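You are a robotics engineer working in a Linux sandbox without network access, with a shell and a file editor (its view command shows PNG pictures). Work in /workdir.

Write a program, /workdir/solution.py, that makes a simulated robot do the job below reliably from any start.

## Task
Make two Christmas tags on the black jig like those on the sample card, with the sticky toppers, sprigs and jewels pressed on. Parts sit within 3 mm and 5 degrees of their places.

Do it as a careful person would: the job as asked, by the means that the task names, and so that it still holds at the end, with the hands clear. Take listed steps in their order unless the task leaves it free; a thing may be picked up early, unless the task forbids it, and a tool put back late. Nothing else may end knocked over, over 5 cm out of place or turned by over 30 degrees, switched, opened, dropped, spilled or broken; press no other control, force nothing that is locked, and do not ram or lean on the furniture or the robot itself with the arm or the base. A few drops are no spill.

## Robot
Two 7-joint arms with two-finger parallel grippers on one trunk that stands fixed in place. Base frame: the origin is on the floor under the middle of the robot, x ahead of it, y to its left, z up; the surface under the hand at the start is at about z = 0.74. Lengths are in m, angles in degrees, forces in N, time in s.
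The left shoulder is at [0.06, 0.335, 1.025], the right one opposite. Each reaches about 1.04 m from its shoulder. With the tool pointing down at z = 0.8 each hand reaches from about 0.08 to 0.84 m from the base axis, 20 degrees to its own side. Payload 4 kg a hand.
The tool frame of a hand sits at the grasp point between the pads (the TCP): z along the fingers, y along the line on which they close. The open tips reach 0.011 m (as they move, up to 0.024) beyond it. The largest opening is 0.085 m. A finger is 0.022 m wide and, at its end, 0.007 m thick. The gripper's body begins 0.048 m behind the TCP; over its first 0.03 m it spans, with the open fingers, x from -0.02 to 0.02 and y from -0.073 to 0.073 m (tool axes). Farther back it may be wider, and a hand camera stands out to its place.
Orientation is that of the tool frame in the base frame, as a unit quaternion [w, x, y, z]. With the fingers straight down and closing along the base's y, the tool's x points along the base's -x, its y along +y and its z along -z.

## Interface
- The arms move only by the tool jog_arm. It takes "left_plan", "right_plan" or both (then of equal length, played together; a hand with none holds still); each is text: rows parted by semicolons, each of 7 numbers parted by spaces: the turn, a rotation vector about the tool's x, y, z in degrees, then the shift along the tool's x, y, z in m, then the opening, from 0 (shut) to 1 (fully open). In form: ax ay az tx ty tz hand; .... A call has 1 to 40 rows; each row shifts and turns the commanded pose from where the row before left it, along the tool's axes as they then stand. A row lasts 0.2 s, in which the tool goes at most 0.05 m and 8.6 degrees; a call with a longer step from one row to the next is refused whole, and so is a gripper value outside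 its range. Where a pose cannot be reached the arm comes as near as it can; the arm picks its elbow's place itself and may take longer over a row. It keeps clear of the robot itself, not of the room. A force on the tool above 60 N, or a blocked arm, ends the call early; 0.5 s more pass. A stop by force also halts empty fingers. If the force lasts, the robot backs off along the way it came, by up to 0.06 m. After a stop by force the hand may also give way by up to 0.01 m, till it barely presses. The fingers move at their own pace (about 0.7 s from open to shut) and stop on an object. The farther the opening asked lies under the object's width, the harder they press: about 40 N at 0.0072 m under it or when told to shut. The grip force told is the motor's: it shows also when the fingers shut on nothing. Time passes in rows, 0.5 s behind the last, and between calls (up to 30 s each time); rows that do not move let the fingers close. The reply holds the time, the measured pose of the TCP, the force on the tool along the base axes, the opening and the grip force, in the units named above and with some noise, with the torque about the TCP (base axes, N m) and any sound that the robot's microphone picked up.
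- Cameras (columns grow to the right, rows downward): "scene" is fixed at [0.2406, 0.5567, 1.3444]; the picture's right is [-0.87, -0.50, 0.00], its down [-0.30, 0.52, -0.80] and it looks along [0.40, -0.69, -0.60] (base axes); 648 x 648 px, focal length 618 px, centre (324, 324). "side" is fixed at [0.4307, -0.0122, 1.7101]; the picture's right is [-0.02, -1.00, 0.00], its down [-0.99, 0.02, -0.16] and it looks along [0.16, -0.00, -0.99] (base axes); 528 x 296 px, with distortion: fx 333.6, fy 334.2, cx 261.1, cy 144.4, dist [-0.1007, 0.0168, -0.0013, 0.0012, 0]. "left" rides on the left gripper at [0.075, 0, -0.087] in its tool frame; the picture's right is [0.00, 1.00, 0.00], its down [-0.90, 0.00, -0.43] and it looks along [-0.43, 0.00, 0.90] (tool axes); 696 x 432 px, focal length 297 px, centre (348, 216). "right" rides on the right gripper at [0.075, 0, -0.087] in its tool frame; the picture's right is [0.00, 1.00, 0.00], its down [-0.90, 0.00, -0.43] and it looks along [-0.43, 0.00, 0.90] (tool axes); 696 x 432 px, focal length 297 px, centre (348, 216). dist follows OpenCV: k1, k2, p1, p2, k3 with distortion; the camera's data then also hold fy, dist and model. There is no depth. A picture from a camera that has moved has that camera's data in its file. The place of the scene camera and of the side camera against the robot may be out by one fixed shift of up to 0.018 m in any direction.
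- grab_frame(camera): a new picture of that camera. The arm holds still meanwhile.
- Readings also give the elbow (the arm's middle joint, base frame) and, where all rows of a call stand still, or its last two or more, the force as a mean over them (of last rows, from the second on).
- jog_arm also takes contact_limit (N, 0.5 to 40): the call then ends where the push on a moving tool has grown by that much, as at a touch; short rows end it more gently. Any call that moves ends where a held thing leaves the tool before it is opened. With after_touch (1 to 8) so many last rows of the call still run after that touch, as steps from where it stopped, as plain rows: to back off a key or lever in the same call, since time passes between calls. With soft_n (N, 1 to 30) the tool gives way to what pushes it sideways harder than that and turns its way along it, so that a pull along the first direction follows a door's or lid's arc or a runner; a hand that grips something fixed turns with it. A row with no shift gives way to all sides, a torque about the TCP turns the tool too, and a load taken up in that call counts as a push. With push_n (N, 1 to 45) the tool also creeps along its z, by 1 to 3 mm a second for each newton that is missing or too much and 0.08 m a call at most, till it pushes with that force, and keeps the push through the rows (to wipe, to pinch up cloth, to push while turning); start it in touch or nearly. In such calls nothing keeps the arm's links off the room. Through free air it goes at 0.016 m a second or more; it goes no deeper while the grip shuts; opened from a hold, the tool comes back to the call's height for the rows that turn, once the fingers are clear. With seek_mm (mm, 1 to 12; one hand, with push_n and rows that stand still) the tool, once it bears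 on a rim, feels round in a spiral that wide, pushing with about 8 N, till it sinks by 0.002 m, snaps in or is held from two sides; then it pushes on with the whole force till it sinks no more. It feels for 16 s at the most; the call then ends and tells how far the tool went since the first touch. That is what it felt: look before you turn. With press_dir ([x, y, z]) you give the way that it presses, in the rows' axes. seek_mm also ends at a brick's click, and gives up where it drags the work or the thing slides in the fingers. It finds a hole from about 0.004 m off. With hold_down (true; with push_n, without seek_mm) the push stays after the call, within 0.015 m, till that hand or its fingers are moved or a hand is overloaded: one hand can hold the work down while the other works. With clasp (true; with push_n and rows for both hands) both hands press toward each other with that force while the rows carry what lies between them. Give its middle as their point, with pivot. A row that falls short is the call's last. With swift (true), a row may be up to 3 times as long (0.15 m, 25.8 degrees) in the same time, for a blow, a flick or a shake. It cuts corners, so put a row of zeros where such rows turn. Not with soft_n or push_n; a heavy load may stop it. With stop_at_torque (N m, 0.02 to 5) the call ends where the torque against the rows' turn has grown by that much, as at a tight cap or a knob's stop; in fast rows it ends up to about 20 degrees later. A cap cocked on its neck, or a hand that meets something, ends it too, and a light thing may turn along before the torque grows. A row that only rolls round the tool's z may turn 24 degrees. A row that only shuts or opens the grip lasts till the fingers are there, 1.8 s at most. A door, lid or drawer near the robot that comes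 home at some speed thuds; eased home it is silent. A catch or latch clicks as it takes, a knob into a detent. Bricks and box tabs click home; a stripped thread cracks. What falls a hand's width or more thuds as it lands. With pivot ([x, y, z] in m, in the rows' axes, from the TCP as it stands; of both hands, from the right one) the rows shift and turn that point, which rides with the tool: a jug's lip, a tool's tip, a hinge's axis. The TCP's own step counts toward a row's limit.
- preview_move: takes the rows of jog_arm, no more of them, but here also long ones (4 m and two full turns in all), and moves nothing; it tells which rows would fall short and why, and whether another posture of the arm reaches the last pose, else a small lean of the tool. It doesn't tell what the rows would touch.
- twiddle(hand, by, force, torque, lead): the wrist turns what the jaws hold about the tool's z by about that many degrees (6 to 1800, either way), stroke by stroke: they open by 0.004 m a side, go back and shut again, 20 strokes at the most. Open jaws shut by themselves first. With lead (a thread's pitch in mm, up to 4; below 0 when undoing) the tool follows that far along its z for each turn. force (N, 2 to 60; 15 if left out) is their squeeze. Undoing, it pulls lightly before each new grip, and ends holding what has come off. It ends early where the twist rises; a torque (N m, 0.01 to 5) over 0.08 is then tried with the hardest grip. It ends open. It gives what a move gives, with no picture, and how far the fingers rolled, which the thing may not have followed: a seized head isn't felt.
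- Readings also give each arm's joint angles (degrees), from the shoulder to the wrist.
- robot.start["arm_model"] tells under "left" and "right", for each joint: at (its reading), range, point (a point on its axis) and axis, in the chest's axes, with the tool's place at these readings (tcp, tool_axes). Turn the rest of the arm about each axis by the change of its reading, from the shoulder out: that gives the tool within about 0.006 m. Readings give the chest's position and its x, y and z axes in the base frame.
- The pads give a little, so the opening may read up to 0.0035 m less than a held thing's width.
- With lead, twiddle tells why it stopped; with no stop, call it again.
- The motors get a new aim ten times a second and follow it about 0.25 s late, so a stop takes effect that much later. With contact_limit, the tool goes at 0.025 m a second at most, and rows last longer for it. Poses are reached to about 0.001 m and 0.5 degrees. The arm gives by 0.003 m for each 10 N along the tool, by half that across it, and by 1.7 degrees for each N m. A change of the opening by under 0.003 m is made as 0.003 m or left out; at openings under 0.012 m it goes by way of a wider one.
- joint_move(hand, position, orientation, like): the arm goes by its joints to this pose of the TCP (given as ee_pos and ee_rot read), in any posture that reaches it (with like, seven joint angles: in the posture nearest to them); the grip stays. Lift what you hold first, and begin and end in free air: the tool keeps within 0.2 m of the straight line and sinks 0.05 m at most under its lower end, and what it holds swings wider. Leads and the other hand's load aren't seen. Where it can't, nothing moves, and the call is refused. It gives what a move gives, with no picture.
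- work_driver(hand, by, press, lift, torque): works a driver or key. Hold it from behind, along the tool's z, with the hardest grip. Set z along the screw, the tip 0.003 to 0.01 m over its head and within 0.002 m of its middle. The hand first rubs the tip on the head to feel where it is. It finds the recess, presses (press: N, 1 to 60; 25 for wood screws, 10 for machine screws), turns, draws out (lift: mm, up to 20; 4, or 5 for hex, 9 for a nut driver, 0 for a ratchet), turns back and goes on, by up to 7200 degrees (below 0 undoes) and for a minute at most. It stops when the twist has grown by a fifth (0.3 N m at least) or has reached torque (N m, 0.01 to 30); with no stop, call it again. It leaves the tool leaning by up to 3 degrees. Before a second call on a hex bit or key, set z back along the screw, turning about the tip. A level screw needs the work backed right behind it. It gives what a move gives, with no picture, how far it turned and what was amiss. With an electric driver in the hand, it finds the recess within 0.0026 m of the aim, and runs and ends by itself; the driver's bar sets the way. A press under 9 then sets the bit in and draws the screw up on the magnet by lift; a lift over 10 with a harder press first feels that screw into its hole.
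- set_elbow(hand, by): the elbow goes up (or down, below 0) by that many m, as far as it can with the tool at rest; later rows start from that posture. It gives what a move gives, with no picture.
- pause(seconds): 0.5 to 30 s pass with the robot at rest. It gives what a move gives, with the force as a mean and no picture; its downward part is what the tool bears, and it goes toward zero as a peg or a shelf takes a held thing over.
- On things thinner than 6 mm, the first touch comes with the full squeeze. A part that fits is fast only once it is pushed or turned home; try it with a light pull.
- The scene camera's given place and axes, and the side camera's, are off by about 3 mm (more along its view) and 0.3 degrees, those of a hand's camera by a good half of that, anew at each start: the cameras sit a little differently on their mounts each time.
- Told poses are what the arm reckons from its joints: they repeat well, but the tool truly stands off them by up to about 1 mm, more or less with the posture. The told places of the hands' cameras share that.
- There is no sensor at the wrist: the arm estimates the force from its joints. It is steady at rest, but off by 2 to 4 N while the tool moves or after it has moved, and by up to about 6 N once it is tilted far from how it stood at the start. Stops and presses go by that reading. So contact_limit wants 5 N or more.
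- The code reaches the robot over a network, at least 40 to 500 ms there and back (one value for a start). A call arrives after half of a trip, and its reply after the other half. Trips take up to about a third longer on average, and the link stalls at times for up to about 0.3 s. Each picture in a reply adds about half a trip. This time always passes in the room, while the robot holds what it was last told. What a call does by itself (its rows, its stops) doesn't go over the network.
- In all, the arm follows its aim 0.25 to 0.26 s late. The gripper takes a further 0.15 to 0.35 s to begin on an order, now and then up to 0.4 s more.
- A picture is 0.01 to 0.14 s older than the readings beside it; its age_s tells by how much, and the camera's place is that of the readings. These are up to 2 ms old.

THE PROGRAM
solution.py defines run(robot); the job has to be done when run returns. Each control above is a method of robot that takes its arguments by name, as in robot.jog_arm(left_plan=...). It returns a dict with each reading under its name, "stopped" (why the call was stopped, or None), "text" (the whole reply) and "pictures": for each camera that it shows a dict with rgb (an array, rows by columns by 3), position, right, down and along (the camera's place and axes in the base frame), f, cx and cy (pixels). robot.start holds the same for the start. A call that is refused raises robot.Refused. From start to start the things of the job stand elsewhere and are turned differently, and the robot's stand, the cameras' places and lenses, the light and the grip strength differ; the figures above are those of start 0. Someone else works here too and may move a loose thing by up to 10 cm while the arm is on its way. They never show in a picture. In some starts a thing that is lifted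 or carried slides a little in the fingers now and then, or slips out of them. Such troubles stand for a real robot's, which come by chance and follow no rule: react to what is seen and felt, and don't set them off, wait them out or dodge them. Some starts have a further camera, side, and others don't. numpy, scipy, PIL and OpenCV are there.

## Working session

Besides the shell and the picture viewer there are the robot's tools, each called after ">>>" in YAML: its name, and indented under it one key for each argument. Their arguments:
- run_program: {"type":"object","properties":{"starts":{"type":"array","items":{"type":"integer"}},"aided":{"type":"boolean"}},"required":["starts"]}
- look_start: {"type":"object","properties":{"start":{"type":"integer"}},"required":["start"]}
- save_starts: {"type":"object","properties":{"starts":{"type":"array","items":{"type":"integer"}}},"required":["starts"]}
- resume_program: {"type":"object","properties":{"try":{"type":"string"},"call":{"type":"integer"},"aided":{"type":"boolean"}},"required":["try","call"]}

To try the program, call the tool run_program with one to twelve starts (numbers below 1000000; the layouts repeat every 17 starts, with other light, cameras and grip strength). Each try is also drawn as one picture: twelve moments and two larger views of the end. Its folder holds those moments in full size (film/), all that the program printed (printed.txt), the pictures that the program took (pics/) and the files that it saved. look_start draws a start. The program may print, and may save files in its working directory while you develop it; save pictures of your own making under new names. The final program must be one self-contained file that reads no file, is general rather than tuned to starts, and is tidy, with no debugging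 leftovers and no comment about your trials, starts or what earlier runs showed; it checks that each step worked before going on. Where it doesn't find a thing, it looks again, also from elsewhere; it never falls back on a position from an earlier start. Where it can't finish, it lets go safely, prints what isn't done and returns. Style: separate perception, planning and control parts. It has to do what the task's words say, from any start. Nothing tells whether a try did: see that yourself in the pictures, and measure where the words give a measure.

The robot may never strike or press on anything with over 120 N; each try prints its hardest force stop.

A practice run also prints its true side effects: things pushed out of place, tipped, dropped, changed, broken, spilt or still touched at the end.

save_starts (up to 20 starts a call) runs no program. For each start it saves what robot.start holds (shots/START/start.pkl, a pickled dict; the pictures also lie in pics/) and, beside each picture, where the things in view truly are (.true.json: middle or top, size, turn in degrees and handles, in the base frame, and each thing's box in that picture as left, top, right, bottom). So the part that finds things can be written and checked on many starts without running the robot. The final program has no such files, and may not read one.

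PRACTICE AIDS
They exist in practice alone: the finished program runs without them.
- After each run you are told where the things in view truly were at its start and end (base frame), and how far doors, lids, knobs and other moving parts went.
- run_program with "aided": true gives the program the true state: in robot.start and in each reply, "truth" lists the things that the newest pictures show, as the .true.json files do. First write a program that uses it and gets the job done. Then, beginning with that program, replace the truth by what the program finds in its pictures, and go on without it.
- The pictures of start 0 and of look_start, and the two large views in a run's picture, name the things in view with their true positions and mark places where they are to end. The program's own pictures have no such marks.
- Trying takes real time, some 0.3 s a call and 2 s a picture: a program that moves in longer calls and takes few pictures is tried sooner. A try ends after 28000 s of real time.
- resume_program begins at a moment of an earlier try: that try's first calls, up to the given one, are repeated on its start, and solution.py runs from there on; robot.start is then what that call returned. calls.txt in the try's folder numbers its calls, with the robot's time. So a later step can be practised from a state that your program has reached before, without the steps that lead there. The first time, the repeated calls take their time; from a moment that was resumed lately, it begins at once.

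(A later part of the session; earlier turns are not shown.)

```bash
cd /workdir; cat src/d_planning.py; cat dev.py
```

```text
# --------------------------------------------------------------------------------------
# Planning
# --------------------------------------------------------------------------------------

@dataclass(frozen=True)
class Part:
    """A kind of part and how it may be handled."""
    shape: Shape
    step: int     # the leaflet's step in which it is put on
    holds: tuple  # (yaw of the hand, middle of the contact along the pad, allowed shifts of the pad)
    wall: float   # height of the sides that the pads can bear on
    clearance: float = 1.1 * MM  # of the fingertips over its underside, to keep them off the glue


def holds(*rows):
    """Holds in degrees and mm, each also with the hand turned half round."""
    return tuple((np.radians(yaw + half), sign * middle * MM, tuple(MM * np.array(shifts)))
                 for yaw, middle, shifts in rows for half, sign in ((0, 1), (180, -1)))


TAG_HOLDS = holds((0, 0, (0, -12, 12, -24, 24)))
TOPPER_HOLDS = holds((0, 10, (0,)))
SPRIG_SHIFTS = (0, -2, 2, -4, 4, -6, 6)
JEWEL_HOLDS = holds(*((yaw, 0, SPRIG_SHIFTS) for yaw in range(-90, 90, 9)))

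TAGS = [Part(shape, 2, TAG_HOLDS, 2 * MM, -6 * MM) for shape in (BURGUNDY_TAG, RAINBOW_TAG)]

# What goes on each tag, in an order that leaves room for the fingers.
TRIMMINGS = {
    RAINBOW_TAG: [Part(BERRY_SPRIG, 3, holds((90, -2, (0,)), (0, 0, SPRIG_SHIFTS)), 3.8 * MM),
                  Part(FIR_SPRIG, 3, holds((0, 0, SPRIG_SHIFTS)), 3.8 * MM),
                  Part(WHITE_TOPPER, 3, TOPPER_HOLDS, 4.2 * MM),
                  Part(SILVER_JEWEL, 4, JEWEL_HOLDS, Jewel.WALL)],
    BURGUNDY_TAG: [Part(GOLD_TOPPER, 3, TOPPER_HOLDS, 4.2 * MM),
                   *3 * [Part(GOLD_JEWEL, 4, JEWEL_HOLDS, Jewel.WALL)]],
}

APPROACH_GAP = 3.5 * MM
RELEASE_GAP = 1.8 * MM
DODGE = 0.7 * MM
LEAST_OVERLAP = 1.4 * MM   # of a pad and the side that it bears on
PEDESTAL_ROOM = 6 * MM     # for the fingertips under the edge of a part on its pedestal
REACH_MARGIN = MM * np.array([4, 0, 20, 0])
PITCHES = np.radians([0, *(sign * size for size in (3, 6, 9, 12, 15, 18, 21, 24) for sign in (1, -1))])


@dataclass
class Grip:
    """How a thing is held: the TCP's pose in the thing's frame, the hand's pitch, and the width held."""
    pose: np.ndarray
    pitch: float
    width: float

    @property
    def clearance(self):
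        """The height of the fingertips' lowest corner over the thing's underside."""
        return self.pose[2] - tip_drop(self.width, self.pitch)

    @property
    def depth(self):
        """How far the fingertips stand out under the thing."""
        return max(-self.clearance, 0)


@dataclass
class Transfer:
    """A way to take a part and to lay it."""
    grip: Grip
    spin: float         # the turn that a jewel is taken to have when gripped
    offset: np.ndarray  # from the part's place, to make room for the fingers
    gap: float          # between each finger and the part on the way down to it


def tool_axes(yaw, pitch):
    """Fingers down; at yaw 0 they close along y and a pitch leans their tips forward."""
    cos, sin = np.cos(pitch), np.sin(pitch)
    return turn(yaw) @ np.array([[-cos, 0, sin], [0, 1, 0], [-sin, 0, -cos]])


def beyond_reach(side, pose, pitch):
    """The level vector by which pose lies beyond the reach of the left (1) or right (-1) arm."""
    wrist = pose[:3] - WRIST_TO_TCP * tool_axes(pose[3], pitch)[:, 2] - SHOULDER * [1, side, 1]
    out = np.hypot(wrist[0], wrist[1])
    return wrist * [1, 1, 0] * max(1 - np.sqrt(WRIST_REACH ** 2 - wrist[2] ** 2) / out, 0)


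def least_pitch(side, pose):
    """The smallest pitch that brings the hand as near to pose as any does."""
    pitches = np.radians([0, 5, -5, 10, -10, 15, -15, 20, -20, 25, -25])
    return min(pitches, key=lambda pitch: np.linalg.norm(beyond_reach(side, pose, pitch)) + 0.08 * abs(pitch))


def bearing(side, point):
    """The direction in which an arm stretches to reach point."""
    return np.arctan2(point[1] - side * SHOULDER[1], point[0] - SHOULDER[0])


def unwound(side, yaw):
    """The yaw on the one turn that this arm's wrist has: mostly to its own side."""
    return side * (wrap(side * yaw - np.radians(125)) + np.radians(125))


def easy_yaw(side, point):
    """A yaw that looks ahead and keeps the wrist off its stop."""
    return side * max(side * bearing(side, point) + np.radians(12), 0)


def awkwardness(side, tcp):
    """A cost for turning the hand far from ahead, or toward the wrist's stop."""
    past_stop = side * (bearing(side, tcp) - unwound(side, tcp[3]))
    return 0.5 * unwound(side, tcp[3]) ** 2 + 25 * max(past_stop, 0)


def make_grip(part, yaw, middle, shift, pitch, room):
    """The grip on a part with this much room under it, or None where the pads would not get enough of it."""
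    outline = part.shape.outline @ turn(yaw)[:2, :2]
    across = outline[np.abs(outline[:, 0] - middle - shift) < FINGER_HALF_WIDTH, 1]
    slope = np.sin(pitch)
    highest = part.wall - LEAST_OVERLAP + shift * slope - FINGER_HALF_WIDTH * abs(slope)
    if highest < -room:
        return None
    tip_height = np.clip(part.clearance, -room, highest) + FINGER_HALF_WIDTH * abs(slope)
    tip = np.array([middle + shift, (across.max() + across.min()) / 2, tip_height])
    tcp = tip - tip_reach(np.ptp(across)) * np.array([slope, 0, -np.cos(pitch)])
    return Grip(np.r_[turn(yaw) @ tcp, yaw], pitch, np.ptp(across))


def finger_room(tcp, grip, gap, obstacles):
    """How far each finger, opened by gap, stays from obstacles (n, 2); below 0 where it meets them."""
    local = (obstacles - tcp[:2]) @ turn(tcp[3])[:2, :2]
    along = np.abs(local[:, :1] - (tip_reach(grip.width) - 3 * MM) * np.sin(grip.pitch)) - FINGER_HALF_WIDTH
    half = (FINGER_THICKNESS + gap) / 2
    across = np.abs(local[:, 1:] * [1, -1] - grip.width / 2 - half) - half
    outside = np.hypot(np.maximum(along, 0), np.maximum(across, 0))
    return np.min(outside + np.minimum(np.maximum(along, across), 0), axis=0, initial=np.inf)


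def finger_middles(tcp, opening):
    """The spots (2, 2) under the middles of the two fingers."""
    return np.array([compose(tcp, [0, side * (opening + FINGER_THICKNESS) / 2, 0, 0])[:2] for side in (-1, 1)])


def crowding(tcp, grip, gap, obstacles):
    """A cost for fingers that come near obstacles."""
    return float(np.sum(np.maximum(3.5 - finger_room(tcp, grip, gap, obstacles) / MM, 0) ** 2))


def pin_footprints(pad):
    rims = np.vstack([circle_edges(pin[:2], pin[2], 0, 12)[:, :3] for pin in PAD_PINS])
    return spread(pad, rims)[0, :, :2]


def reachable_grip(part, side, ends, hold, room):
    """The most upright grip of this hold with which the arm reaches the part at all of ends."""
    for pitch in PITCHES:
        grip = make_grip(part, *hold, pitch, room)
        if grip and not any(beyond_reach(side, compose(end, grip.pose) + REACH_MARGIN, pitch).any() for end in ends):
            return grip
    return None


def plan_transfers(part, side, source, target, near_source, near_target, raised):
    """Ways for an arm to take a part from source to target past obstacles, best first.
    raised tells that the part lies on its pedestal, with room under its edges."""
    near_source, near_target = (points[np.linalg.norm(points - pose[:2], axis=1) < 0.06]
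                                for points, pose in ((near_source, source), (near_target, target)))
    plans = []
    for (yaw, middle, shifts), spin in itertools.product(part.holds, range(part.shape.symmetry)):
        spun = source + [0, 0, 0, 2 * np.pi * spin / part.shape.symmetry]
        for shift in shifts:
            grip = reachable_grip(part, side, (spun, target), (yaw, middle, shift), PEDESTAL_ROOM * raised)
            if grip is None:
                continue
            taking = compose(spun, grip.pose)
            room = finger_room(taking, grip, 0, near_source).min()
            gap = np.clip(room - 1 * MM, RELEASE_GAP, APPROACH_GAP)
            cost = (30 * abs(grip.pitch) + 0.5 * abs(shift) / MM + 5 * max(part.clearance - grip.clearance, 0) / MM
                    + 2 * (spin != 0) + awkwardness(side, taking) + crowding(taking, grip, APPROACH_GAP, near_source))
            for dodge in (0, -DODGE, DODGE):
                offset = np.r_[turn(yaw) @ [0, dodge, 0], 0]
                laying = compose(compose(target, offset), grip.pose)
                extra = 2 * (dodge != 0) + awkwardness(side, laying) + crowding(laying, grip, RELEASE_GAP, near_target)
                plans.append((cost + extra, Transfer(grip, spun[3] - source[3], offset, gap)))
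    return [plan for _, plan in sorted(plans, key=lambda item: item[0])]




# ======== development logging (not part of the final program) ========
import pickle, time as _time
def _f(p): return None if p is None else '(%.1f %.1f %.1f %.1f)' % (*(np.array(p[:3]) * 1e3), np.degrees(wrap(p[3])))
_STATE = {'n': 0, 'truth': None, 'tag': '', 'calls': 0, 'arms': {}}
_NAMES = {'berry sprig': 'berry', 'fir sprig': 'fir sprig', 'white topper': 'white joy', 'gold topper': 'gold joy', 'silver jewel': 'silver jewel', 'gold jewel': 'gold jewel', 'rainbow tag': 'thick rainbow', 'burgundy tag': 'thick burgundy'}
def _true(shape, pose):
    c = [t for t in _STATE['truth'] or [] if _NAMES.get(shape.name, '#') in t['name']]
    return min(c, key=lambda t: apart(t['centre'], pose)) if c else None
def _truth(shape, pose):
    t = _true(shape, pose)
    return 'TRUE %d %d z%d yaw %d tilt %s' % (round(t['centre'][0]*1e3), round(t['centre'][1]*1e3), round(t['foot_top_z'][0]*1e3), t['yaw'] + 90, t['tilt']) if t else ''
class _Robot:
    def __init__(s, r): s._r = r; s.start = r.start; s.Refused = r.Refused
    def __getattr__(s, k):
        f = getattr(s._r, k)
        def g(**a):
            r = f(**a)
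            _STATE['calls'] += 1
            h = 'left' if 'left_plan' in a or a.get('hand') == 'left' else 'right'
            if k in ('jog_arm', 'joint_move'):
                rows = a.get(h + '_plan', '').split(';')
                tot = np.array([[float(x) for x in row.split()] for row in rows]).sum(0)[3:6] * 1e3 if k == 'jog_arm' else np.zeros(3)
                with open('log.txt', 'a') as o: print(_STATE['calls'], r['clock'], h, len(rows), 'G' if 'contact_limit' in a else '-', tot.round(1).tolist(), r[h + '_ee_pos'], 'F', r[h + '_wrist_force'], 'w', r[h + '_grip_width'], r[h + '_grip_force'], (r['stopped'] or '')[:90], file=o)
            if k == 'grab_frame': _STATE['truth'] = r.get('truth')
            elif k == 'preview_move':
                if 'fall short' in r['text']: print('      preview:', r['text'][:160].replace('\n', ' '))
            elif r.get('stopped') and 'as much as was asked' not in r['stopped']: print('      STOP call %d t=%s' % (_STATE['calls'], r['clock']), r[h + '_ee_pos'], r['stopped'][:100])
            return r
        return g
def _wrap(cls, name, after):
    f = getattr(cls, name)
    def g(self, *a, **k):
        r = f(self, *a, **k); after(self, r, *a, **k); return r
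    setattr(cls, name, g)
def _look2(self):
    picture = dict(self.robot.grab_frame(camera=self.name)["pictures"][self.name])
    picture["position"] = np.array(picture["position"]) - self.height_error * UP
    import inspect as _i
    who = [f.function for f in _i.stack()[1:3] if f.function not in ('look_from',)][0]
    _STATE['n'] += 1
    small = dict(picture); small['rgb'] = cv2.imencode('.png', picture['rgb'])[1]
    pickle.dump(dict(picture=small, tool=self.tool, width=self.width, mount=self.mount_error, gains=self.gains, truth=_STATE['truth'], who=who, task=_STATE['tag'], side=self.side, call=_STATE['calls']), open('v%03d_%s.pkl' % (_STATE['n'], who), 'wb'))
    return View(picture, self.tool, self.width, self.mount_error, self.gains)
Arm.look = _look2
_wrap(Job, 'find_fixture', lambda s, r, sh, sp: print(sh.name, _f(r)))
_wrap(Job, 'calibrate', lambda s, r, a: print('calib', a.name, 'h %.1f' % (a.height_error * 1e3), 'mount', (a.mount_error * 1e3).round(1), 'gains', a.gains.round(2), 'jig', _f(s.jig), 't', a.reading['clock']))
_wrap(Job, 'read_sample', lambda s, r, t: print('sample v%d' % _STATE['n'], ' '.join('%s(%.1f %.1f %.1f)' % (k.part.shape.name[:6], *k.place[:2] * 1e3, np.degrees(k.place[3])) for k in s.tasks if k.base and k.base.part is t)))
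_wrap(Job, 'approach', lambda s, r, a, t, v, g: print('   approach v%d' % _STATE['n'], _f(g), '->', r and '%s grip %s pitch %.0f spin %.0f off %.1f gap %.1f' % (_f(r[0]), _f(r[1].grip.pose), np.degrees(r[1].grip.pitch), np.degrees(r[1].spin), np.hypot(*r[1].offset[:2]) * 1e3, r[1].gap * 1e3), _truth(t.part.shape, g)))
_wrap(Arm, 'grasp', lambda s, r, w: print('   grasp', r, 'call', _STATE['calls'], 'want %.1f got %.1f force %s' % (w * 1e3, s.width * 1e3, s.reading[s.name + '_grip_force']), 'at', _f(s.pose)))
_press = Job.press
def _press2(s, arm, task):
    p0, c0 = arm.pose, arm.tip_height - s.target(task)[2]; _press(s, arm, task)
    print('   press', task.pressed, 'clear %.1f -> %.1f' % (c0 * 1e3, (arm.tip_height - s.target(task)[2]) * 1e3), 'moved', _f(arm.pose - p0), arm.reading[arm.name + '_wrist_force'])
Job.press = _press2
_wrap(Job, 'seize', lambda s, r, a, t, p, plan: print('   seized clear %.1f pitch %.0f' % (plan.grip.clearance * 1e3, np.degrees(plan.grip.pitch))))
_wrap(Job, 'inspect', lambda s, r, t: print('   inspect', r, 'call', _STATE['calls']) if not r else None)
_track, _tri, _held = track, triangulate, track_held
def track(shape, view, guess, **k):
    p, q = _track(shape, view, guess, **k)
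    extra = ' freez %.1f' % ((refine(shape, [view], p, 0.4 * MM, free_height=True)[2] - p[2]) * 1e3) if isinstance(shape, Tag) else ''
    print('      track v%d' % _STATE['n'], shape.name, 'rel', _f(relative(guess, p)), 'abs', _f(p), 'q %.2f' % q + extra, _truth(shape, p))
    return p, q
def track_held(shape, view, gripped, yaw, floor):
    p, q = _held(shape, view, gripped, yaw, floor)
    print('      held v%d' % _STATE['n'], 'slide', _f(relative(np.r_[gripped[:3], yaw], p + [0, 0, 0, yaw - gripped[3]])), 'abs', _f(p), 'q %.2f' % q, _truth(shape, p))
    return p, q
def triangulate(shape, s):
    p = _tri(shape, s); print('      tri', _f(p), 'q', ['%.2f' % shape.quality(v, p) for v, _ in s]); return p
_feel = Arm.feel_down
def _feel2(self, z, **k):
    r = _feel(self, z, **k)
    if r: print('      touch (to %.1f)' % (z * 1e3), _f(self.pose), self.reading[self.name + '_wrist_force'])
    return r
Arm.feel_down = _feel2
_co = Job.attempt
def _co2(self, task):
    _STATE['tag'] = str(task); print('==', task, 'try', task.tries, _f(self.target(task)), 't', max(a.reading['clock'] for a in self.arms.values()), 'cpu %.0f' % _time.process_time(), 'call', _STATE['calls']); _co(self, task)
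Job.attempt = _co2
def run(robot):
    job = Job(_Robot(robot)); job.run()
    pickle.dump([(str(t), t.place, t.pose) for t in job.tasks], open('tasks.pkl', 'wb'))
    print('END t', max(a.reading['clock'] for a in job.arms.values()), 'cpu %.0f' % _time.process_time(), 'call', _STATE['calls'])
    if robot.start.get('truth') is not None: final_check(job)
def final_check(job):
    """Measure the placed parts against the sample's true layout, then stand each tag on edge."""
    robot, arms = job.robot._r, job.arms
    SAMPLE = {'gold joy': [(-4.2, .3, -1.2)], 'gold jewel': [(31.2, 14.1, 0), (-29, -17.2, 0), (-40.9, 6.1, 0)], 'white joy': [(-4.2, 0, 0)], 'berry': [(-40.8, 8.3, 0)], 'fir sprig': [(30.7, 3.2, 8.2)], 'silver jewel': [(-30.8, -18, 0)]}
    Arm.feel_down = _feel
    for task in job.tasks:
        if task.base or not task.done: continue
        side = job.side_of(task.pose); arm = job.arm(side); pose = task.pose
        def state():
            ts = robot.grab_frame(camera=arm.name)['truth']
            tag = min((t for t in ts if 'thick' in t['name']), key=lambda t: np.linalg.norm(np.array(t['centre']) - arm.tool[0]))
            return tag, [t for t in ts if any(k in t['name'] for k in SAMPLE) and np.linalg.norm(np.array(t['centre']) - tag['centre']) < .05]
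        tcp = np.r_[pose[:2], .756 - .005 + tip_reach(.058), pose[3]]
        arm.travel(tcp + [0, 0, .04, 0], .066); tag, before = state()
        tp = lambda t: np.r_[t['centre'], np.radians(t['yaw'] + 90)]
        out = []
        for t in before:
            r = relative(tp(tag), tp(t)); key = [k for k in SAMPLE if k in t['name']][0]
            w = min(SAMPLE[key], key=lambda w: apart(w, r * 1e3))
            out.append('%s %.1f%s%s' % (key[:6], apart(w, r * 1e3), '' if 'jewel' in key else '/%.0f' % (np.degrees(r[3]) - w[2]), ' TILT%d' % t['tilt'] if t['tilt'] > 1 else ''))
        print('FINAL', tag['name'], 'z', tag['foot_top_z'], ', '.join(out))
        arm.feel_down(tcp[2], step=.003); arm.settle(tcp, .0007); arm.grasp(.058)
        try:
            arm.move((tcp + [0, 0, .02, 0], 0), step=.004)
            arm.move((np.array([.55, side * .2, .95, 0]), 0), step=.02)
            arm.move((np.array([.62, side * .2, .95, 0]), np.radians(80)), step=.02)
            arm.reading = robot.pause(seconds=1); tag, after = state()
            print('BONDS', tag['name'], 'tilt', tag['tilt'], 'kept %d of %d' % (len(after), len(before)), [] if len(after) == len(before) else [(t['name'], round(1e3 * np.linalg.norm(np.array(t['centre']) - tag['centre']))) for t in after])
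            arm.move((np.array([.55, side * .2, .95, 0]), 0), step=.02)
            arm.move((np.array([.40, side * .15, .80, 0]), 0), step=.02); arm.set_down(); arm.release()
        except Trouble as e: print('BONDS test broke off:', e); arm.release()
        arm.park()
```

```bash
cd /workdir; cat tmp/xlib.py; echo ------; cat tmp/blib.py; echo ------; cat tmp/tlib.py; echo -----; cat tmp/x20.py
```

```text
def _f(p): return '(%.1f %.1f %.1f %.1f)' % (*(np.array(p[:3]) * 1e3), np.degrees(wrap(p[3])))
def mkarm(robot, side, h=0.0):
    robot.start.update(robot.pause(seconds=0.5)) if isinstance(robot.start, dict) else None
    arm = Arm(robot, side); arm.set_height(h); return arm
def truth(robot, arm):
    return robot.grab_frame(camera=arm.name)['truth']
def near(ts, name, p):
    c = [t for t in ts if name in t['name']]
    return min(c, key=lambda t: apart(t['centre'], p)) if c else None
def ft(t): return t and '%d %d z%d-%d t%d' % (*(np.array(t['centre'][:2] + t['foot_top_z']) * 1e3).round(), t['tilt'])
def go(arm, p, tol=.0006):
    for i in range(4):
        a = arm._stance(arm.aim)[0]; e = p - arm.pose; e[3] = wrap(e[3])
        if abs(e[:3]).max() < tol: break
        arm._play(arm._path([(a + e, 0)] * 2, .004))
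class LogRobot:
    def __init__(s, r): s._r = r; s.start = r.start; s.Refused = r.Refused; s.n = 0
    def __getattr__(s, k):
        f = getattr(s._r, k)
        def g(**a):
            r = f(**a); s.n += 1
            h = 'left' if 'left_plan' in a else 'right'
            if k == 'jog_arm':
                rows = a[h + '_plan'].split(';'); tot = np.array([[float(x) for x in row.split()] for row in rows]).sum(0)[3:6] * 1e3
                with open('log.txt', 'a') as o: print(s.n, r['clock'], h, len(rows), [x for x in a if 'plan' not in x], tot.round(1).tolist(), r[h + '_ee_pos'], 'F', r[h + '_wrist_force'], 'w', r[h + '_grip_width'], r[h + '_grip_force'], (r['stopped'] or '')[:90], [v for kk, v in r.items() if 'reach' in kk or 'sound' in kk or 'hear' in kk], file=o)
            return r
        return g
------
def F(arm): return np.array(arm.reading[arm.name + '_wrist_force'])
def aimp(arm): return arm._stance(arm.aim)[0]
def rows(arm, by, step, hold=0):
    path = arm._path([(aimp(arm) + by, 0)], step); arm._play(path + path[-1:] * hold)
def pick(robot, arm, name, near_to, width, mid=0.):
    arm.travel(np.r_[near_to[0] - .02, near_to[1], .86, 0], width + .007)
    t = near(truth(robot, arm), name, near_to)
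    p = np.r_[t['centre'][:2], .762 + .0013 + tip_reach(width), np.radians(t['yaw'] + 90)]; p = compose(p, [mid, 0, 0, 0])
    arm.move((p + [0, 0, .012, 0], 0)); go(arm, p + [0, 0, .008, 0]); go(arm, p); arm.set_opening(width - SQUEEZE)
    rows(arm, np.array([0, 0, .02, 0]), .01)
def lifts(robot, arm, home, tagname):
    """Lift 3.5 mm and tell whether the tag comes along."""
    go(arm, np.r_[arm.pose[:2], arm.pose[2] + .0035, arm.pose[3]], .001)
    t = near(truth(robot, arm), tagname, home)
    return t['foot_top_z'][1] > .7592
def unbond(robot, arm, home, tagname):
    for sign in (1, -1, 1):
        go(arm, np.r_[home[:2], arm.pose[2] - .0025, home[3]], .001)
        a = aimp(arm); p0 = arm.pose; f0 = F(arm); peak = 0
        for k in range(1, 22):
            arm._play(arm._path([(a + [0, sign * .0015 * k, 0, 0], 0)], .002))
            f = -sign * (F(arm) - f0)[1]; peak = max(peak, f)
            if sign * (arm.pose[1] - p0[1]) > .0028 and f < max(3, peak - 3): break
        go(arm, np.r_[home[:2], arm.pose[2], home[3]], .001)
        if not lifts(robot, arm, home, tagname): return peak
    return -1
def reseat(arm, home, width, z):
    """Drop the part from just above the tag and grip it again."""
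    go(arm, np.r_[home[:2], z + .0006, home[3]], .0005); arm.set_opening(width + .003)
    go(arm, np.r_[home[:2], z, home[3]], .0005); arm.set_opening(width - SQUEEZE)
def way(arm): return np.r_[turn(bearing(arm.side, arm.pose)) @ [-arm.PUSH_LEAN, 0, -1], 0]
------
KEYS = {'gold joy': .0054, 'gold jewel': .0065, 'white joy': .0054, 'berry': .005, 'fir sprig': .005, 'silver jewel': .0065}
def on_tag(robot, arm, y):
    ts = truth(robot, arm); tag = near(ts, 'thick', arm.pose if y is None else (.625, y))
    return tag, [t for t in ts if any(k in t['name'] for k in KEYS) and np.linalg.norm(np.array(t['centre']) - tag['centre']) < .05]
def key(t): return [k for k in KEYS if k in t['name']][0]
def label(tag, t): return '%s@%d' % (key(t)[:7], round(1e3 * np.linalg.norm(np.array(t['centre'][:2]) - tag['centre'][:2])))
def tilt(robot, arm, tag, parts):
    side = arm.side; tcp = np.r_[tag['centre'][:2], .756 - .005 + tip_reach(.058), np.radians(tag['yaw'] + 90)]
    arm.travel(tcp + [0, 0, .03, 0], .064); arm.feel_down(tcp[2], step=.003); arm.settle(tcp, .0007); arm.grasp(.058)
    arm.move((tcp + [0, 0, .02, 0], 0), step=.004)
    arm.move((np.array([.55, side * .2, .95, 0]), 0), (np.array([.62, side * .2, .95, 0]), np.radians(80)), step=.02)
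    arm.reading = robot.pause(seconds=1)
    ts = truth(robot, arm); t2 = near(ts, 'thick', arm.pose)
    after = [t for t in ts if any(k in t['name'] for k in KEYS) and np.linalg.norm(np.array(t['centre']) - t2['centre']) < .05]
    d = lambda a, b: np.linalg.norm(np.array(a['centre']) - b['centre'])
    print('KEPT %d of %d' % (len(after), len(parts)), 'lost', [label(tag, p) for p in parts if not any(a['name'] == p['name'] and abs(d(a, t2) - d(p, tag)) < .0022 for a in after)])
    arm.move((np.array([.42, side * .3, .95, 0]), 0), step=.03)
def top_press(robot, arm, t, depth, dwell=5):
    top = np.r_[t['centre'][:2], .758 + KEYS[key(t)] + .024, 0]; top[3] = easy_yaw(arm.side, top)
    arm.opening = 0; arm.move(*arm.route(top + [0, 0, .004, 0], 0, .80)); go(arm, top + [0, 0, .002, 0]); f0 = F(arm)
    rows(arm, np.array([0, 0, top[2] - arm.pose[2], 0]), .001)
    w = way(arm); rows(arm, depth * MM * w, .001, dwell); f = F(arm) - f0
    rows(arm, -depth * MM * w, .001); rows(arm, np.array([0, 0, .004, 0]), .002, 1)
    u = near(truth(robot, arm), t['name'], t['centre'])
    stuck = u['foot_top_z'][0] > .7595 or u['tilt'] > 2
    print('  ', key(t), 'F', f.round(1), 'STUCK' if stuck else '')
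    return stuck
def one_press(robot, arm, t, depth, opening=.045, dwell=4, jitter=np.zeros(4)):
    spot = np.r_[t['centre'][:2], .758 + KEYS[key(t)] + tip_reach(opening), 0] + jitter
    top = compose(spot, [0, arm.side * (opening / 2 + .0035), 0, 0])
    arm.opening = opening; arm.move(*arm.route(top + [0, 0, .003, 0], 0, top[2] + .008)); go(arm, top + [0, 0, .002, 0]); f0 = F(arm)
    w = way(arm); a = aimp(arm); touch = a + [0, 0, top[2] - arm.pose[2], 0]
    path = arm._path([(touch, 0), (touch + depth * MM * w, 0)], .0015); arm._play(path + path[-1:] * dwell); f = F(arm) - f0; z = arm.pose[2] - top[2]; wd = arm.width
    path = arm._path([(touch, 0), (touch + [0, 0, .004, 0], 0)], .0015); arm._play(path + path[-1:])
    u = near(truth(robot, arm), t['name'], t['centre'])
    stuck = u['foot_top_z'][0] > .7595 or u['tilt'] > 2
    return stuck, '%s %.0f/%.0f z%.1f w%.1f%s' % (key(t)[:6], np.hypot(*f[:2]), f[2], z * 1e3, wd * 1e3, ' STUCK' if stuck else '')
def shut_press(robot, arm, t, depth, dwell=4, jitter=np.zeros(4), low=0.):
    top = np.r_[t['centre'][:2], .758 + KEYS[key(t)] + tip_reach(0) + low, 0] + jitter
    arm.opening = 0; arm.move(*arm.route(top + [0, 0, .003, 0], 0, top[2] + .006)); go(arm, top + [0, 0, .002, 0]); f0 = F(arm)
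    w = way(arm); a = aimp(arm); touch = a + [0, 0, top[2] - arm.pose[2], 0]
    path = arm._path([(touch, 0), (touch + depth * MM * w, 0)], .0015); arm._play(path + path[-1:] * dwell); f = F(arm) - f0; z = arm.pose[2] - top[2]
    path = arm._path([(touch, 0), (touch + [0, 0, .004, 0], 0)], .0015); arm._play(path + path[-1:])
    u = near(truth(robot, arm), t['name'], t['centre'])
    stuck = u['foot_top_z'][0] > .7595 or u['tilt'] > 2
    return stuck, '%s %.1f z%.1f%s' % (key(t)[:6], f[2], z * 1e3, ' STUCK' if stuck else '')
def edge_press(robot, arm, t, depth, pitch=np.radians(20), dwell=4, jitter=np.zeros(4)):
    spot = np.r_[t['centre'][:2], .758 + KEYS[key(t)], 0] + jitter; spot[3] += easy_yaw(arm.side, spot)
    top = compose(spot, [-(.024 * np.sin(pitch) - .011 * np.cos(pitch)), 0, tip_drop(0, pitch), 0])
    arm.opening = 0; arm.move(*arm.route(top + [0, 0, .003, 0], pitch, top[2] + .006)); arm.settle(top + [0, 0, .002, 0], .0006); f0 = F(arm)
    w = way(arm); a = aimp(arm); touch = a + [0, 0, top[2] - arm.pose[2], 0]
    path = arm._path([(touch, pitch), (touch + depth * MM * w, pitch)], .0015); arm._play(path + path[-1:] * dwell); f = F(arm) - f0; z = arm.pose[2] - top[2]
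    path = arm._path([(touch, pitch), (touch + [0, 0, .004, 0], pitch)], .0015); arm._play(path + path[-1:])
    u = near(truth(robot, arm), t['name'], t['centre'])
    stuck = u['foot_top_z'][0] > .7595 or u['tilt'] > 2
    return stuck, '%s %.0f/%.0f z%.1f d%.0f%s' % (key(t)[:6], np.hypot(*f[:2]), f[2], z * 1e3, apart(u['centre'], t['centre']) * 1e3, ' STUCK' if stuck else '')
PARTS = {'gold joy': TRIMMINGS[BURGUNDY_TAG][0], 'gold jewel': TRIMMINGS[BURGUNDY_TAG][1], 'white joy': TRIMMINGS[RAINBOW_TAG][2], 'berry': TRIMMINGS[RAINBOW_TAG][0], 'fir sprig': TRIMMINGS[RAINBOW_TAG][1], 'silver jewel': TRIMMINGS[RAINBOW_TAG][3]}
def tpose(t): return np.r_[t['centre'][:2], .758, np.radians(t['yaw'] + 90)]
def plans_for(arm, tag, parts):
    out = []
    for t in parts:
        fixed = np.vstack([footprints([(PARTS[key(o)].shape, tpose(o)) for o in parts if o is not t]), pin_footprints(tpose(tag))])
        out.append(plan_transfers(PARTS[key(t)], arm.side, tpose(t), tpose(t), fixed, fixed, False)[0])
    return out
def relay(robot, arm, t, plan, finish):
    """Grip a laid part, twist it loose, lift it and lay it again."""
    g = plan.grip; tcp = compose(tpose(t) + [0, 0, .0004, plan.spin], g.pose); w = g.width
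    arm.opening = w + 2 * plan.gap; arm.move(*arm.route(tcp + [0, 0, .008, 0], 0, tcp[2] + .012)); go(arm, tcp + [0, 0, .007, 0]); go(arm, tcp, .0005)
    arm.set_opening(w - SQUEEZE); arm.held_width = arm.width; p0 = arm.pose
    a = aimp(arm); tw = np.array([0, 0, .0005, np.radians(5)])
    arm._play(arm._path([(a + tw, 0), (a + tw * [1, 1, 1, -1], 0), (a + [0, 0, .003, 0], 0)], .002)); go(arm, np.r_[tcp[:2], p0[2] + .003, tcp[3]])
    info = finish(arm, p0[2])
    arm.rise_to(tcp[2] + .012, step=.004)
    return info
def press_rows(arm, z, depth, dwell):
    w = way(arm); f0 = F(arm); touch = aimp(arm) + [0, 0, z - arm.pose[2], 0]
    path = arm._path([(touch, 0), (touch + depth * MM * w, 0)], .001); arm._play(path + path[-1:] * dwell)
    return touch, '%.0f/%.1f c%.1f' % (np.hypot(*(F(arm) - f0)[:2]), (F(arm) - f0)[2], (arm.tip_height - .758) * 1e3)
def open_loaded(depth):
    def finish(arm, z):
        touch, info = press_rows(arm, z, depth, 4); arm.release()
        arm._play(arm._path([(touch, 0)], .002)); return info
    return finish
def unload_first(depth, keep=0):
    def finish(arm, z):
        touch, info = press_rows(arm, z, depth, 4)
        path = arm._path([(touch + keep * MM * way(arm), 0)], .001); arm._play(path + path[-1:]); arm.release(); return info
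    return finish
def tilt_back(robot, arm, tag, parts):
    side = arm.side; tcp = np.r_[tag['centre'][:2], .756 - .005 + tip_reach(.058), np.radians(tag['yaw'] + 90)]
    arm.opening = .064; arm.move(*arm.route(tcp + [0, 0, .018, 0], 0, tcp[2] + .02)); go(arm, tcp + [0, 0, .012, 0]); go(arm, tcp); arm.grasp(.058); p0 = arm.pose
    arm.move((tcp + [0, 0, .015, 0], 0), step=.004)
    away = np.array([.5, side * .1, .9, 0])
    arm.move((away, 0), (away + [.05, 0, 0, 0], np.radians(72)), step=.03)
    ts = truth(robot, arm); t2 = near(ts, 'thick', arm.pose)
    arm.move((away, 0), (tcp + [0, 0, .03, 0], 0), (tcp + [0, 0, .009, 0], 0), step=.03); go(arm, p0 + [0, 0, .008, 0], .0004); arm.feel_down(p0[2] - .001); arm.release(); arm.rise_to(.83)
    tag2, after = on_tag(robot, arm, tag['centre'][1])
    rel = lambda a, b: relative(tpose(b), tpose(a))
    lost = [label(tag, p) for p in parts if not any(a['name'] == p['name'] and apart(rel(a, tag2), rel(p, tag)) < .0025 for a in after)]
    return 'tilt %d lost %s z%s' % (t2['tilt'], lost, tag2['foot_top_z'][1])
def rounds(robot, arm, y, finishes):
    arm.PUSH_LEAN = .28; arm.travel(np.array([.64, y, .84, 0])); tag, parts = on_tag(robot, arm, y); plans = plans_for(arm, tag, parts)
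    places = [relative(tpose(tag), tpose(t)) for t in parts]; spins = [p.spin + tpose(t)[3] for p, t in zip(plans, parts)]
    for name, finish in finishes:
        tag, now = on_tag(robot, arm, y); infos = []
        for t, plan, place, spin in zip(parts, plans, places, spins):
            u = near(now, t['name'], compose(tpose(tag), place))
            if u is None or apart(u['centre'], compose(tpose(tag), place)) > .004: continue
            if 'jewel' in t['name']: plan.spin = spin - tpose(u)[3]
            infos.append(relay(robot, arm, u, plan, finish))
        arm.rise_to(.83); tag, now = on_tag(robot, arm, y)
        print(name, len(now), '; '.join(infos), '|', tilt_back(robot, arm, tag, now))
    arm.park()
def press2(robot, arm, t, depth, twist=0., dwell=2, yaw=None, ahead=.006, jitter=np.zeros(4), lift=.004):
    """Press with the front of the shut tips; twist about the part's middle while easing off."""
    spot = np.r_[t['centre'][:2], .758 + KEYS[key(t)] + tip_reach(0), 0] + jitter
    spot[3] += arm.side * np.pi / 2 if key(t) in ('berry', 'fir sprig') else easy_yaw(arm.side, spot)
    at = lambda dz, tw=0, dxy=np.zeros(4): compose(spot + [0, 0, dz, tw] + dxy, [-ahead, 0, 0, 0])
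    if apart(arm.pose, at(0)) > .003 or arm.pose[2] > spot[2] + .006:
        arm.opening = 0; arm.move(*arm.route(at(.003), 0, spot[2] + .006))
    go(arm, at(.002)); f0 = F(arm)
    bias = aimp(arm) - arm.pose; bias[3] = 0; w = depth * MM * way(arm)
    path = arm._path([(at(0) + bias, 0), (at(0, 0, w) + bias, 0)], .0015); arm._play(path + path[-1:] * dwell); f = F(arm) - f0
    path = []
    if twist:
        for s in np.linspace(0, 1, 4)[1:]: path.append(at(0, arm.side * twist * s, w) + bias)
        for s in np.linspace(0, 1, 6)[1:]: path.append(at(0, arm.side * twist * (1 - s), w * (1 - s)) + bias)
    else: path = [at(0) + bias]
    path = arm._path([(p, 0) for p in path + [at(lift) + bias]], .0015 if not twist else .004); arm._play(path + path[-1:])
    ts = truth(robot, arm); u = near(ts, t['name'], t['centre']); tag = near(ts, 'thick', t['centre'])
    stuck = u['foot_top_z'][0] > .7595 or u['tilt'] > 2
    return stuck, '%s %.0f%s' % (key(t)[:6], f[2], ' STUCK(tag z%d t%d)' % (tag['foot_top_z'][1] * 1e3, tag['tilt']) if stuck else '') + (' d%.0f/%d' % (apart(u['centre'], t['centre']) * 1e3, u['yaw'] - t['yaw']) if twist or stuck else '')
-----
def run(robot):
    robot = LogRobot(robot); rng = np.random.default_rng(3)
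    arms = {-1: mkarm(robot, -1, H[0]), 1: mkarm(robot, 1, H[1])}
    for side, y, n in ((-1, -.017, 12), (1, .069, 6)):
        arm = arms[side]; arm.PUSH_LEAN = .28
        arm.travel(np.array([.64, y, .86, 0])); tag, parts = on_tag(robot, arm, y); stuck = False; count = 0
        for r in range(n):
            for t in parts:
                t = near(truth(robot, arm), t['name'], t['centre']) or t if r % 3 == 2 else t
                stuck, text = press2(robot, arm, t, 11, dwell=5, jitter=rng.uniform(-1, 1, 4) * [.0005, .0005, 0, .05]); count += 1
                if stuck:
                    out = [text]
                    for k in range(4):
                        stuck, text = press2(robot, arm, t, 5.5, np.radians(20)); out.append(text)
                        if not stuck: break
                    if not stuck:
                        arm.rise_to(.83); tag, now = on_tag(robot, arm, y); out.append(tilt_back(robot, arm, tag, now)); tag, parts = on_tag(robot, arm, y)
                    print(count, ' -> '.join(out)); break
            if stuck: break
        print('presses', count); arm.park()
```

```bash
cd /workdir; ls runs; for r in runs/02[6-9]* runs/03*; do echo "=== $r"; cut -c1-420 $r/printed.txt | head -24; done
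```

```text
002_start0
003_start0
004_start11
005_start11
006_start11
007_start0
008_start0
009_start1
009_start2
009_start3
009_start4
010_start4
011_start4
012_start1
012_start3
013_start1
013_start3
014_start1
015_start1
016_start1
017_start1
018_start1
019_start1
020_start1
021_start1
022_start1
022_start3
023_start1
024_start1
025_start1
026_start1
027_start1
028_start1
029_start1
030_start3
031_start3
032_start3
033_start3
034_start3
035_start3
=== runs/026_start1
depth 0 dwell 10 back 0.5 F [ 0. -0.  0.] clear 1.3 1.3 BOND 0.1
depth 1.5 dwell 10 back 0.5 F [-0.9 -0.4  3.6] clear 1.8 1.6 BOND 12.7
depth 2.5 dwell 10 back 0.5 F [ 0.  -0.7  3.5] clear 1.8 1.5 BOND 6.7
depth 4 dwell 10 back 0.5 F [-0.4 -1.   4.4] clear 1.8 1.6 BOND 0.0
depth 6 dwell 10 back 0.5 F [-3.1 -2.3  8.9] clear 0.9 1.6 BOND 0.0
depth 9 dwell 10 back 0.5 F [-2.8 -2.  12.4] clear 2.2 2.2 BOND 0.0
depth 0 dwell 1 back 3 F [-0. -0.  0.] clear 0.3 0.3 BOND 0.0
depth 1.5 dwell 1 back 3 F [0.4 0.1 2.3] clear 1.7 1.6 BOND 1.5
depth 2.5 dwell 1 back 3 F [-0.3  0.   2.5] clear 1.3 1.5 BOND 0.1
depth 4 dwell 1 back 3 F [-1.6 -1.1  4.2] clear 1.7 1.4 BOND 3.8
depth 6 dwell 1 back 3 F [-1.8 -0.5  8.3] clear 1.4 1.3 BOND 1.4
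depth 9 dwell 1 back 3 F [-3.9 -2.4 13.7] clear 1.1 1.0 BOND 0.8
depth 0 dwell 10 back 3 F [-0. -0.  0.] clear 1.0 1.0 -
depth 1.5 dwell 10 back 3 F [1.3 0.4 2.5] clear 2.1 2.0 -
depth 2.5 dwell 10 back 3 F [-1.3 -1.   3.3] clear 1.2 1.8 BOND 2.3
depth 4 dwell 10 back 3 F [-0.2 -0.4  5. ] clear 1.2 1.2 BOND 1.8
depth 6 dwell 10 back 3 F [-2.3 -1.8  8.4] clear 1.7 1.3 BOND 4.8
depth 9 dwell 10 back 3 F [-2.5 -2.6 12.3] clear 1.2 1.2 BOND 13.8
=== runs/027_start1
('rows', 4) F [ 0.5 -1.4  5.4] clear 1.7 1.7 BOND 10.2
('rows', 9) F [-3.  -2.9 11.5] clear 2.1 2.0 BOND 9.2
('limit', 13) F [-0.8 -0.5  0.8] clear 1.6 1.5 BOND 0.0
('limit', 6) F [0.  0.  0.4] clear 1.4 1.5 BOND 7.7
('rows', 4) F [-0.8 -0.5  5.5] clear 1.7 1.7 BOND 12.7
('rows', 9) F [-3.1 -3.3 12.5] clear 1.4 1.3 BOND 0.0
('limit', 13) F [-0.1 -0.3  0.4] clear 2.1 2.0 BOND 0.0
('limit', 6) F [ 0.1  0.3 -0.1] clear 1.6 1.6 BOND 2.3
('rows', 4) F [-2.3 -1.4  6.3] clear 2.0 2.0 BOND 6.3
('rows', 9) F [-2.4 -3.1 12.7] clear 1.3 1.2 BOND 0.0
('limit', 13) F [-0.7  0.1  0.3] clear 1.9 1.8 -
('limit', 6) F [-0.1  0.4  0.3] clear 1.9 1.9 BOND 1.3
('rows', 4) F [-0.8 -0.6  5.6] clear 1.6 1.6 BOND 1.7
('rows', 9) F [-3.6 -2.3 12.9] clear 1.5 1.6 BOND 0.6
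('limit', 13) F [-0.3 -0.6  0.9] clear 1.8 1.7 -
('limit', 6) F [-0.2 -0.3  0.3] clear 1.9 1.9 BOND 2.2
('rows', 4) F [-0.1 -0.9  5.2] clear 2.3 2.4 BOND 15.4
('rows', 9) F [-3.3 -2.  12.7] clear 1.3 1.3 BOND 0.8
('limit', 13) F [-0.5 -0.5  0.2] clear 1.7 1.7 -
('limit', 6) F [-0.6  0.2 -1. ] clear 2.0 2.0 BOND 8.6
=== runs/028_start1
(9, 0.25) F [-1.4 -1.  12.1] [0.2 0.1 0.2] moved [-0.1  0.2 -0.2] shear [-9.0, -9.0, -9.0, -9.0, -9.0]
(9, 0.4) F [ 1.7  1.3 10.8] [0.8 0.8 0.5] moved [-0.3 -0.  -0.2] shear [-9.0, -9.0, -9.0, -9.0, 0.0]
(6, 0.25) F [0.2 0.1 8.1] [0.2 0.3 0.2] moved [-0.   0.1 -0.1] shear [-9.0, -9.0, -9.0, -9.0, 8.4]
(4, 0.25) F [-0.6 -0.4  5.7] [0.1 0.1 0.1] moved [ 0.   0.1 -0. ] shear [-9.0, -9.0, -9.0, 0.0, 7.2]
=== runs/029_start1
   gold joy F [-1.4 -1.5  9.6] 
   gold jewel F [-0.7  0.4 11.4] 
   gold jewel F [-0.6 -1.5 11.7] 
   gold jewel F [-0.1  0.2 11.7] 
KEPT 4 of 4 lost []
   white joy F [-0.4 -1.1 11.5] 
   fir sprig F [-0.2 -0.4 12.2] 
   berry F [-1.4  0.4 12.6] 
   silver jewel F [-1.5  1.6 13. ] 
KEPT 4 of 4 lost []
=== runs/030_start3
   gold joy F [-0.4 -1.3 13. ] 
   gold jewel F [-0.9 -1.1 11. ] 
   gold jewel F [-0.8 -1.1 11.6] 
   gold jewel F [-1.8 -1.4 10.4] STUCK
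   gold joy F [-2. -1. 14.] STUCK
   gold jewel F [ 0.   0.9 10.2] 
   gold jewel F [0.4 1.5 9.5] 
   gold jewel F [1.3 0.5 2.1] 
   gold joy F [-1.1 -2.3 12.6] 
   gold jewel F [-0.2  0.1  9.8] 
   gold jewel F [ 0.3 -0.8  8.9] 
   gold jewel F [ 0.9 -0.3  1.5] 
KEPT 4 of 4 lost ['gold je@35']
   white joy F [-3.6  3.1 11.3] STUCK
   fir sprig F [-6.6  3.3 18.5] STUCK
   berry F [ 1.1  3.  14.3] 
   silver jewel F [-2.3  2.6  9.3] 
   white joy F [-0.6 -0.6 14.7] 
   fir sprig F [-0.1 -0.4  4. ] 
   berry F [ 0.1 -0.2 12.6] 
   silver jewel F [-2.   0.3  9.8] 
   white joy F [-0.6 -1.9 11.4] 
   fir sprig F [-3.2 -0.1  4. ] 
   berry F [ 0.3  0.1 12. ] STUCK
=== runs/031_start3
gold j 1/9 z-1.5 w45.9; gold j 1/10 z-1.5 w46.2; gold j 1/10 z-1.7 w46.2; gold j 1/10 z-1.1 w45.9
gold j 2/9 z-1.6 w45.9; gold j 2/11 z-1.8 w46.2; gold j 2/10 z-1.5 w46.2; gold j 2/9 z-1.0 w45.9
gold j 1/10 z-1.9 w46.2; gold j 2/10 z-1.6 w46.2; gold j 2/10 z-1.7 w46.2; gold j 1/10 z-0.9 w45.6
gold j 2/8 z-1.6 w45.9; gold j 2/9 z-1.5 w45.9; gold j 2/11 z-1.5 w46.2; gold j 2/9 z-1.6 w46.2
gold j 1/10 z-1.6 w45.9; gold j 2/11 z-1.5 w46.2; gold j 2/9 z-1.6 w45.9; gold j 1/9 z-1.4 w45.9
gold j 2/9 z-1.8 w45.9 STUCK
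white  3/10 z-1.8 w46.2; fir sp 2/10 z-1.4 w46.2; berry 4/12 z-2.2 w47.3; silver 1/10 z-1.6 w46.9
white  2/7 z-1.7 w46.9; fir sp 4/9 z-1.8 w46.9; berry 2/11 z-1.6 w46.9; silver 2/10 z-2.0 w47.3
white  0/11 z-1.7 w46.2; fir sp 1/11 z-1.8 w46.9; berry 2/10 z-1.8 w46.9; silver 2/10 z-1.9 w46.9
white  1/11 z-1.5 w46.2; fir sp 3/10 z-1.3 w46.2; berry 2/11 z-2.1 w47.3; silver 1/10 z-1.2 w46.2
white  3/11 z-1.7 w46.9; fir sp 3/11 z-1.5 w46.9; berry 1/10 z-2.0 w47.3; silver 2/9 z-1.2 w46.2
white  4/10 z-1.6 w46.2; fir sp 6/8 z-1.6 w46.9; berry 3/9 z-2.0 w47.3; silver 3/10 z-1.8 w46.9 STUCK
=== runs/032_start3
gold j 3.8 z-0.7; gold j 7.2 z-0.5; gold j 6.0 z-0.5; gold j 4.1 z-0.3
gold j 6.8 z-0.5; gold j 5.6 z-0.6 STUCK
white  3.8 z-1.0; fir sp 6.5 z-0.5; berry 5.1 z-0.6; silver 4.3 z-0.4
white  3.9 z-0.9; fir sp 5.1 z-0.2; berry 4.5 z-0.5; silver 4.8 z-0.5
white  6.2 z-0.8; fir sp 4.0 z-0.2; berry 4.7 z-0.5; silver 5.7 z-0.4
white  2.8 z-0.8; fir sp 5.0 z-0.6; berry 7.8 z-0.6; silver 6.7 z-0.6
white  3.9 z-0.7; fir sp 4.6 z-0.5; berry 4.7 z-0.7; silver 5.1 z-0.5
white  5.7 z-0.9; fir sp 5.4 z-0.6; berry 5.7 z-0.5; silver 5.2 z-0.4
white  3.2 z-0.9; fir sp 2.3 z-0.4; berry 5.7 z-0.5; silver 4.5 z-0.6
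white  3.8 z-0.9; fir sp 2.0 z-0.5; berry 5.2 z-0.3; silver 4.2 z-0.4
KEPT 4 of 4 lost []
=== runs/033_start3
gold j 1/11 z-0.8 d0; gold j 1/11 z-0.6 d1; gold j 2/10 z-0.6 d0; gold j 1/11 z-0.3 d0
gold j 2/10 z-0.8 d0; gold j 1/11 z-0.6 d0; gold j 1/11 z-0.7 d0; gold j 3/12 z-0.4 d0
gold j 1/11 z-0.8 d0 STUCK
white  2/10 z-1.0 d0; fir sp 2/11 z-0.9 d0; berry 3/12 z-0.7 d2; silver 1/14 z-0.7 d2
white  1/11 z-0.9 d1; fir sp 4/10 z-0.9 d1; berry 2/13 z-1.0 d2; silver 2/10 z-0.8 d1 STUCK
=== runs/034_start3
open6 4 2/7.3 c1.6; 2/8.4 c1.0; 2/6.9 c1.4; 1/4.1 c0.6 | tilt 72 lost ['gold jo@4', 'gold je@32', 'gold je@34'] z0.758
it slipped from the fingers
it slipped from the fingers
=== runs/035_start3
4 gold j 14 STUCK(tag z763 t2) d0/0 -> gold j 7 STUCK(tag z763 t3) d1/1 -> gold j 6 STUCK(tag z758 t0) d1/4 -> gold j 6 STUCK(tag z763 t2) d1/5 -> gold j 7 d1/9 -> tilt 72 lost [] z0.758
14 gold j 14 STUCK(tag z763 t3) d0/0 -> gold j 8 STUCK(tag z762 t2) d0/0 -> gold j 8 STUCK(tag z762 t2) d0/0 -> gold j 5 STUCK(tag z758 t0) d1/-1 -> gold j 8 STUCK(tag z763 t3) d1/0
presses 14
1 white  16 STUCK(tag z767 t9) d1/1 -> white  8 d0/-1 -> tilt 72 lost ['silver @35'] z0.758
2 white  14 STUCK(tag z766 t4) d1/0 -> white  6 d1/0 -> tilt 72 lost [] z0.758
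3 white  14 STUCK(tag z765 t4) d1/0 -> white  6 STUCK(tag z758 t0) d3/-5 -> white  6 d2/-5 -> tilt 72 lost [] z0.758
presses 12
```

```bash
cd /workdir; grep -n -B8 -A14 "clear 3.0" runs/022_start*/printed.txt | cut -c1-230 | head -50
```

```text
runs/022_start3/printed.txt-73-      held v47 slide (0.4 0.5 0.0 0.0) abs (621.8 67.6 757.7 -0.1) q 0.52 TRUE 622 67 z758 yaw 0 tilt 0
runs/022_start3/printed.txt-74-   press True clear 0.6 -> 0.5 moved (0.0 0.1 0.0 0.3) [-2.1, -0.9, -2.9]
runs/022_start3/printed.txt-75-      track v48 rainbow tag rel (0.7 -0.3 0.0 0.3) abs (625.3 68.0 756.0 0.4) q 0.97 freez 0.5 TRUE 626 68 z756 yaw 0 tilt 0
runs/022_start3/printed.txt-76-      track v48 white topper rel (0.3 -0.3 0.0 -0.1) abs (621.6 67.6 758.0 0.3) q 0.91 TRUE 622 67 z758 yaw 0 tilt 0
runs/022_start3/printed.txt-77-== gold jewel on the burgundy tag try 1 (596.9 -35.6 758.0 0.6) t 339.7 cpu 52 call 204
runs/022_start3/printed.txt-78-      tri (821.9 -116.7 761.8 4.1) q ['0.81', '0.70']
runs/022_start3/printed.txt-79-   approach v51 (821.6 -116.2 762.0 4.1) -> (821.8 -116.7 762.0 4.1) grip (0.2 0.2 26.8 -135.0) pitch 15 spin 144 off 0.0 gap 3.5 TRUE 821 -116 z762 yaw 5 tilt 0
runs/022_start3/printed.txt-80-   grasp True call 220 want 11.8 got 10.5 force 19.1 at (821.9 -116.2 791.2 13.2)
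runs/022_start3/printed.txt:81:   seized clear 3.0 pitch 15
runs/022_start3/printed.txt-82-      STOP call 221 t=370.5 [0.8126, -0.1139, 0.8036] stopped in row 2 (right hand): the held thing left the tool; the commanded pose is now the measured 
runs/022_start3/printed.txt-83-gold jewel on the burgundy tag: it slipped from the fingers
runs/022_start3/printed.txt-84-== gold jewel on the burgundy tag try 2 (596.9 -35.6 758.0 0.6) t 372.7 cpu 61 call 223
runs/022_start3/printed.txt-85-      track v52 burgundy tag rel (0.1 -0.3 0.0 0.4) abs (625.0 -18.0 756.0 0.6) q 0.96 freez 0.0 TRUE 625 -17 z756 yaw 0 tilt 0
runs/022_start3/printed.txt-86-      track v52 gold jewel rel (6.5 -4.8 0.0 0.0) abs (603.3 -40.1 758.0 0.6) q 0.00 TRUE 712 -125 z762 yaw 5 tilt 0
runs/022_start3/printed.txt-87-      track v53 burgundy tag rel (0.4 -0.0 0.0 0.6) abs (625.3 -17.7 756.0 0.8) q 0.97 freez 0.0 TRUE 625 -17 z756 yaw 0 tilt 0
runs/022_start3/printed.txt-88-      track v53 gold jewel rel (6.9 -4.5 0.0 0.0) abs (604.1 -39.6 758.0 0.8) q 0.00 TRUE 712 -125 z762 yaw 5 tilt 0
runs/022_start3/printed.txt-89-      track v54 burgundy tag rel (0.5 -0.6 0.0 0.0) abs (625.4 -18.3 756.0 0.2) q 0.94 freez -0.5 TRUE 625 -17 z756 yaw 0 tilt 0
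runs/022_start3/printed.txt-90-      track v54 gold jewel rel (6.3 -4.8 0.0 0.0) abs (603.3 -40.3 758.0 0.2) q 0.00 TRUE 712 -125 z762 yaw 5 tilt 0
runs/022_start3/printed.txt-91-      track v55 burgundy tag rel (0.3 -0.5 0.0 0.4) abs (625.2 -18.2 756.0 0.6) q 0.93 freez -0.3 TRUE 625 -17 z756 yaw 0 tilt 0
runs/022_start3/printed.txt-92-      track v55 gold jewel rel (2.1 -5.8 0.0 0.0) abs (599.1 -41.4 758.0 0.6) q 0.00 TRUE 712 -125 z762 yaw 5 tilt 0
runs/022_start3/printed.txt-93-   inspect False call 231
runs/022_start3/printed.txt-94-      tri (767.7 -120.9 760.6 4.1) q ['0.91', '0.77']
runs/022_start3/printed.txt-95-   approach v58 (767.3 -121.1 762.0 4.1) -> (767.1 -121.4 762.0 4.1) grip (-2.3 -1.1 26.0 27.0) pitch 6 spin 324 off 0.0 gap 3.5 TRUE 767 -120 z762 yaw 5 tilt 0
```

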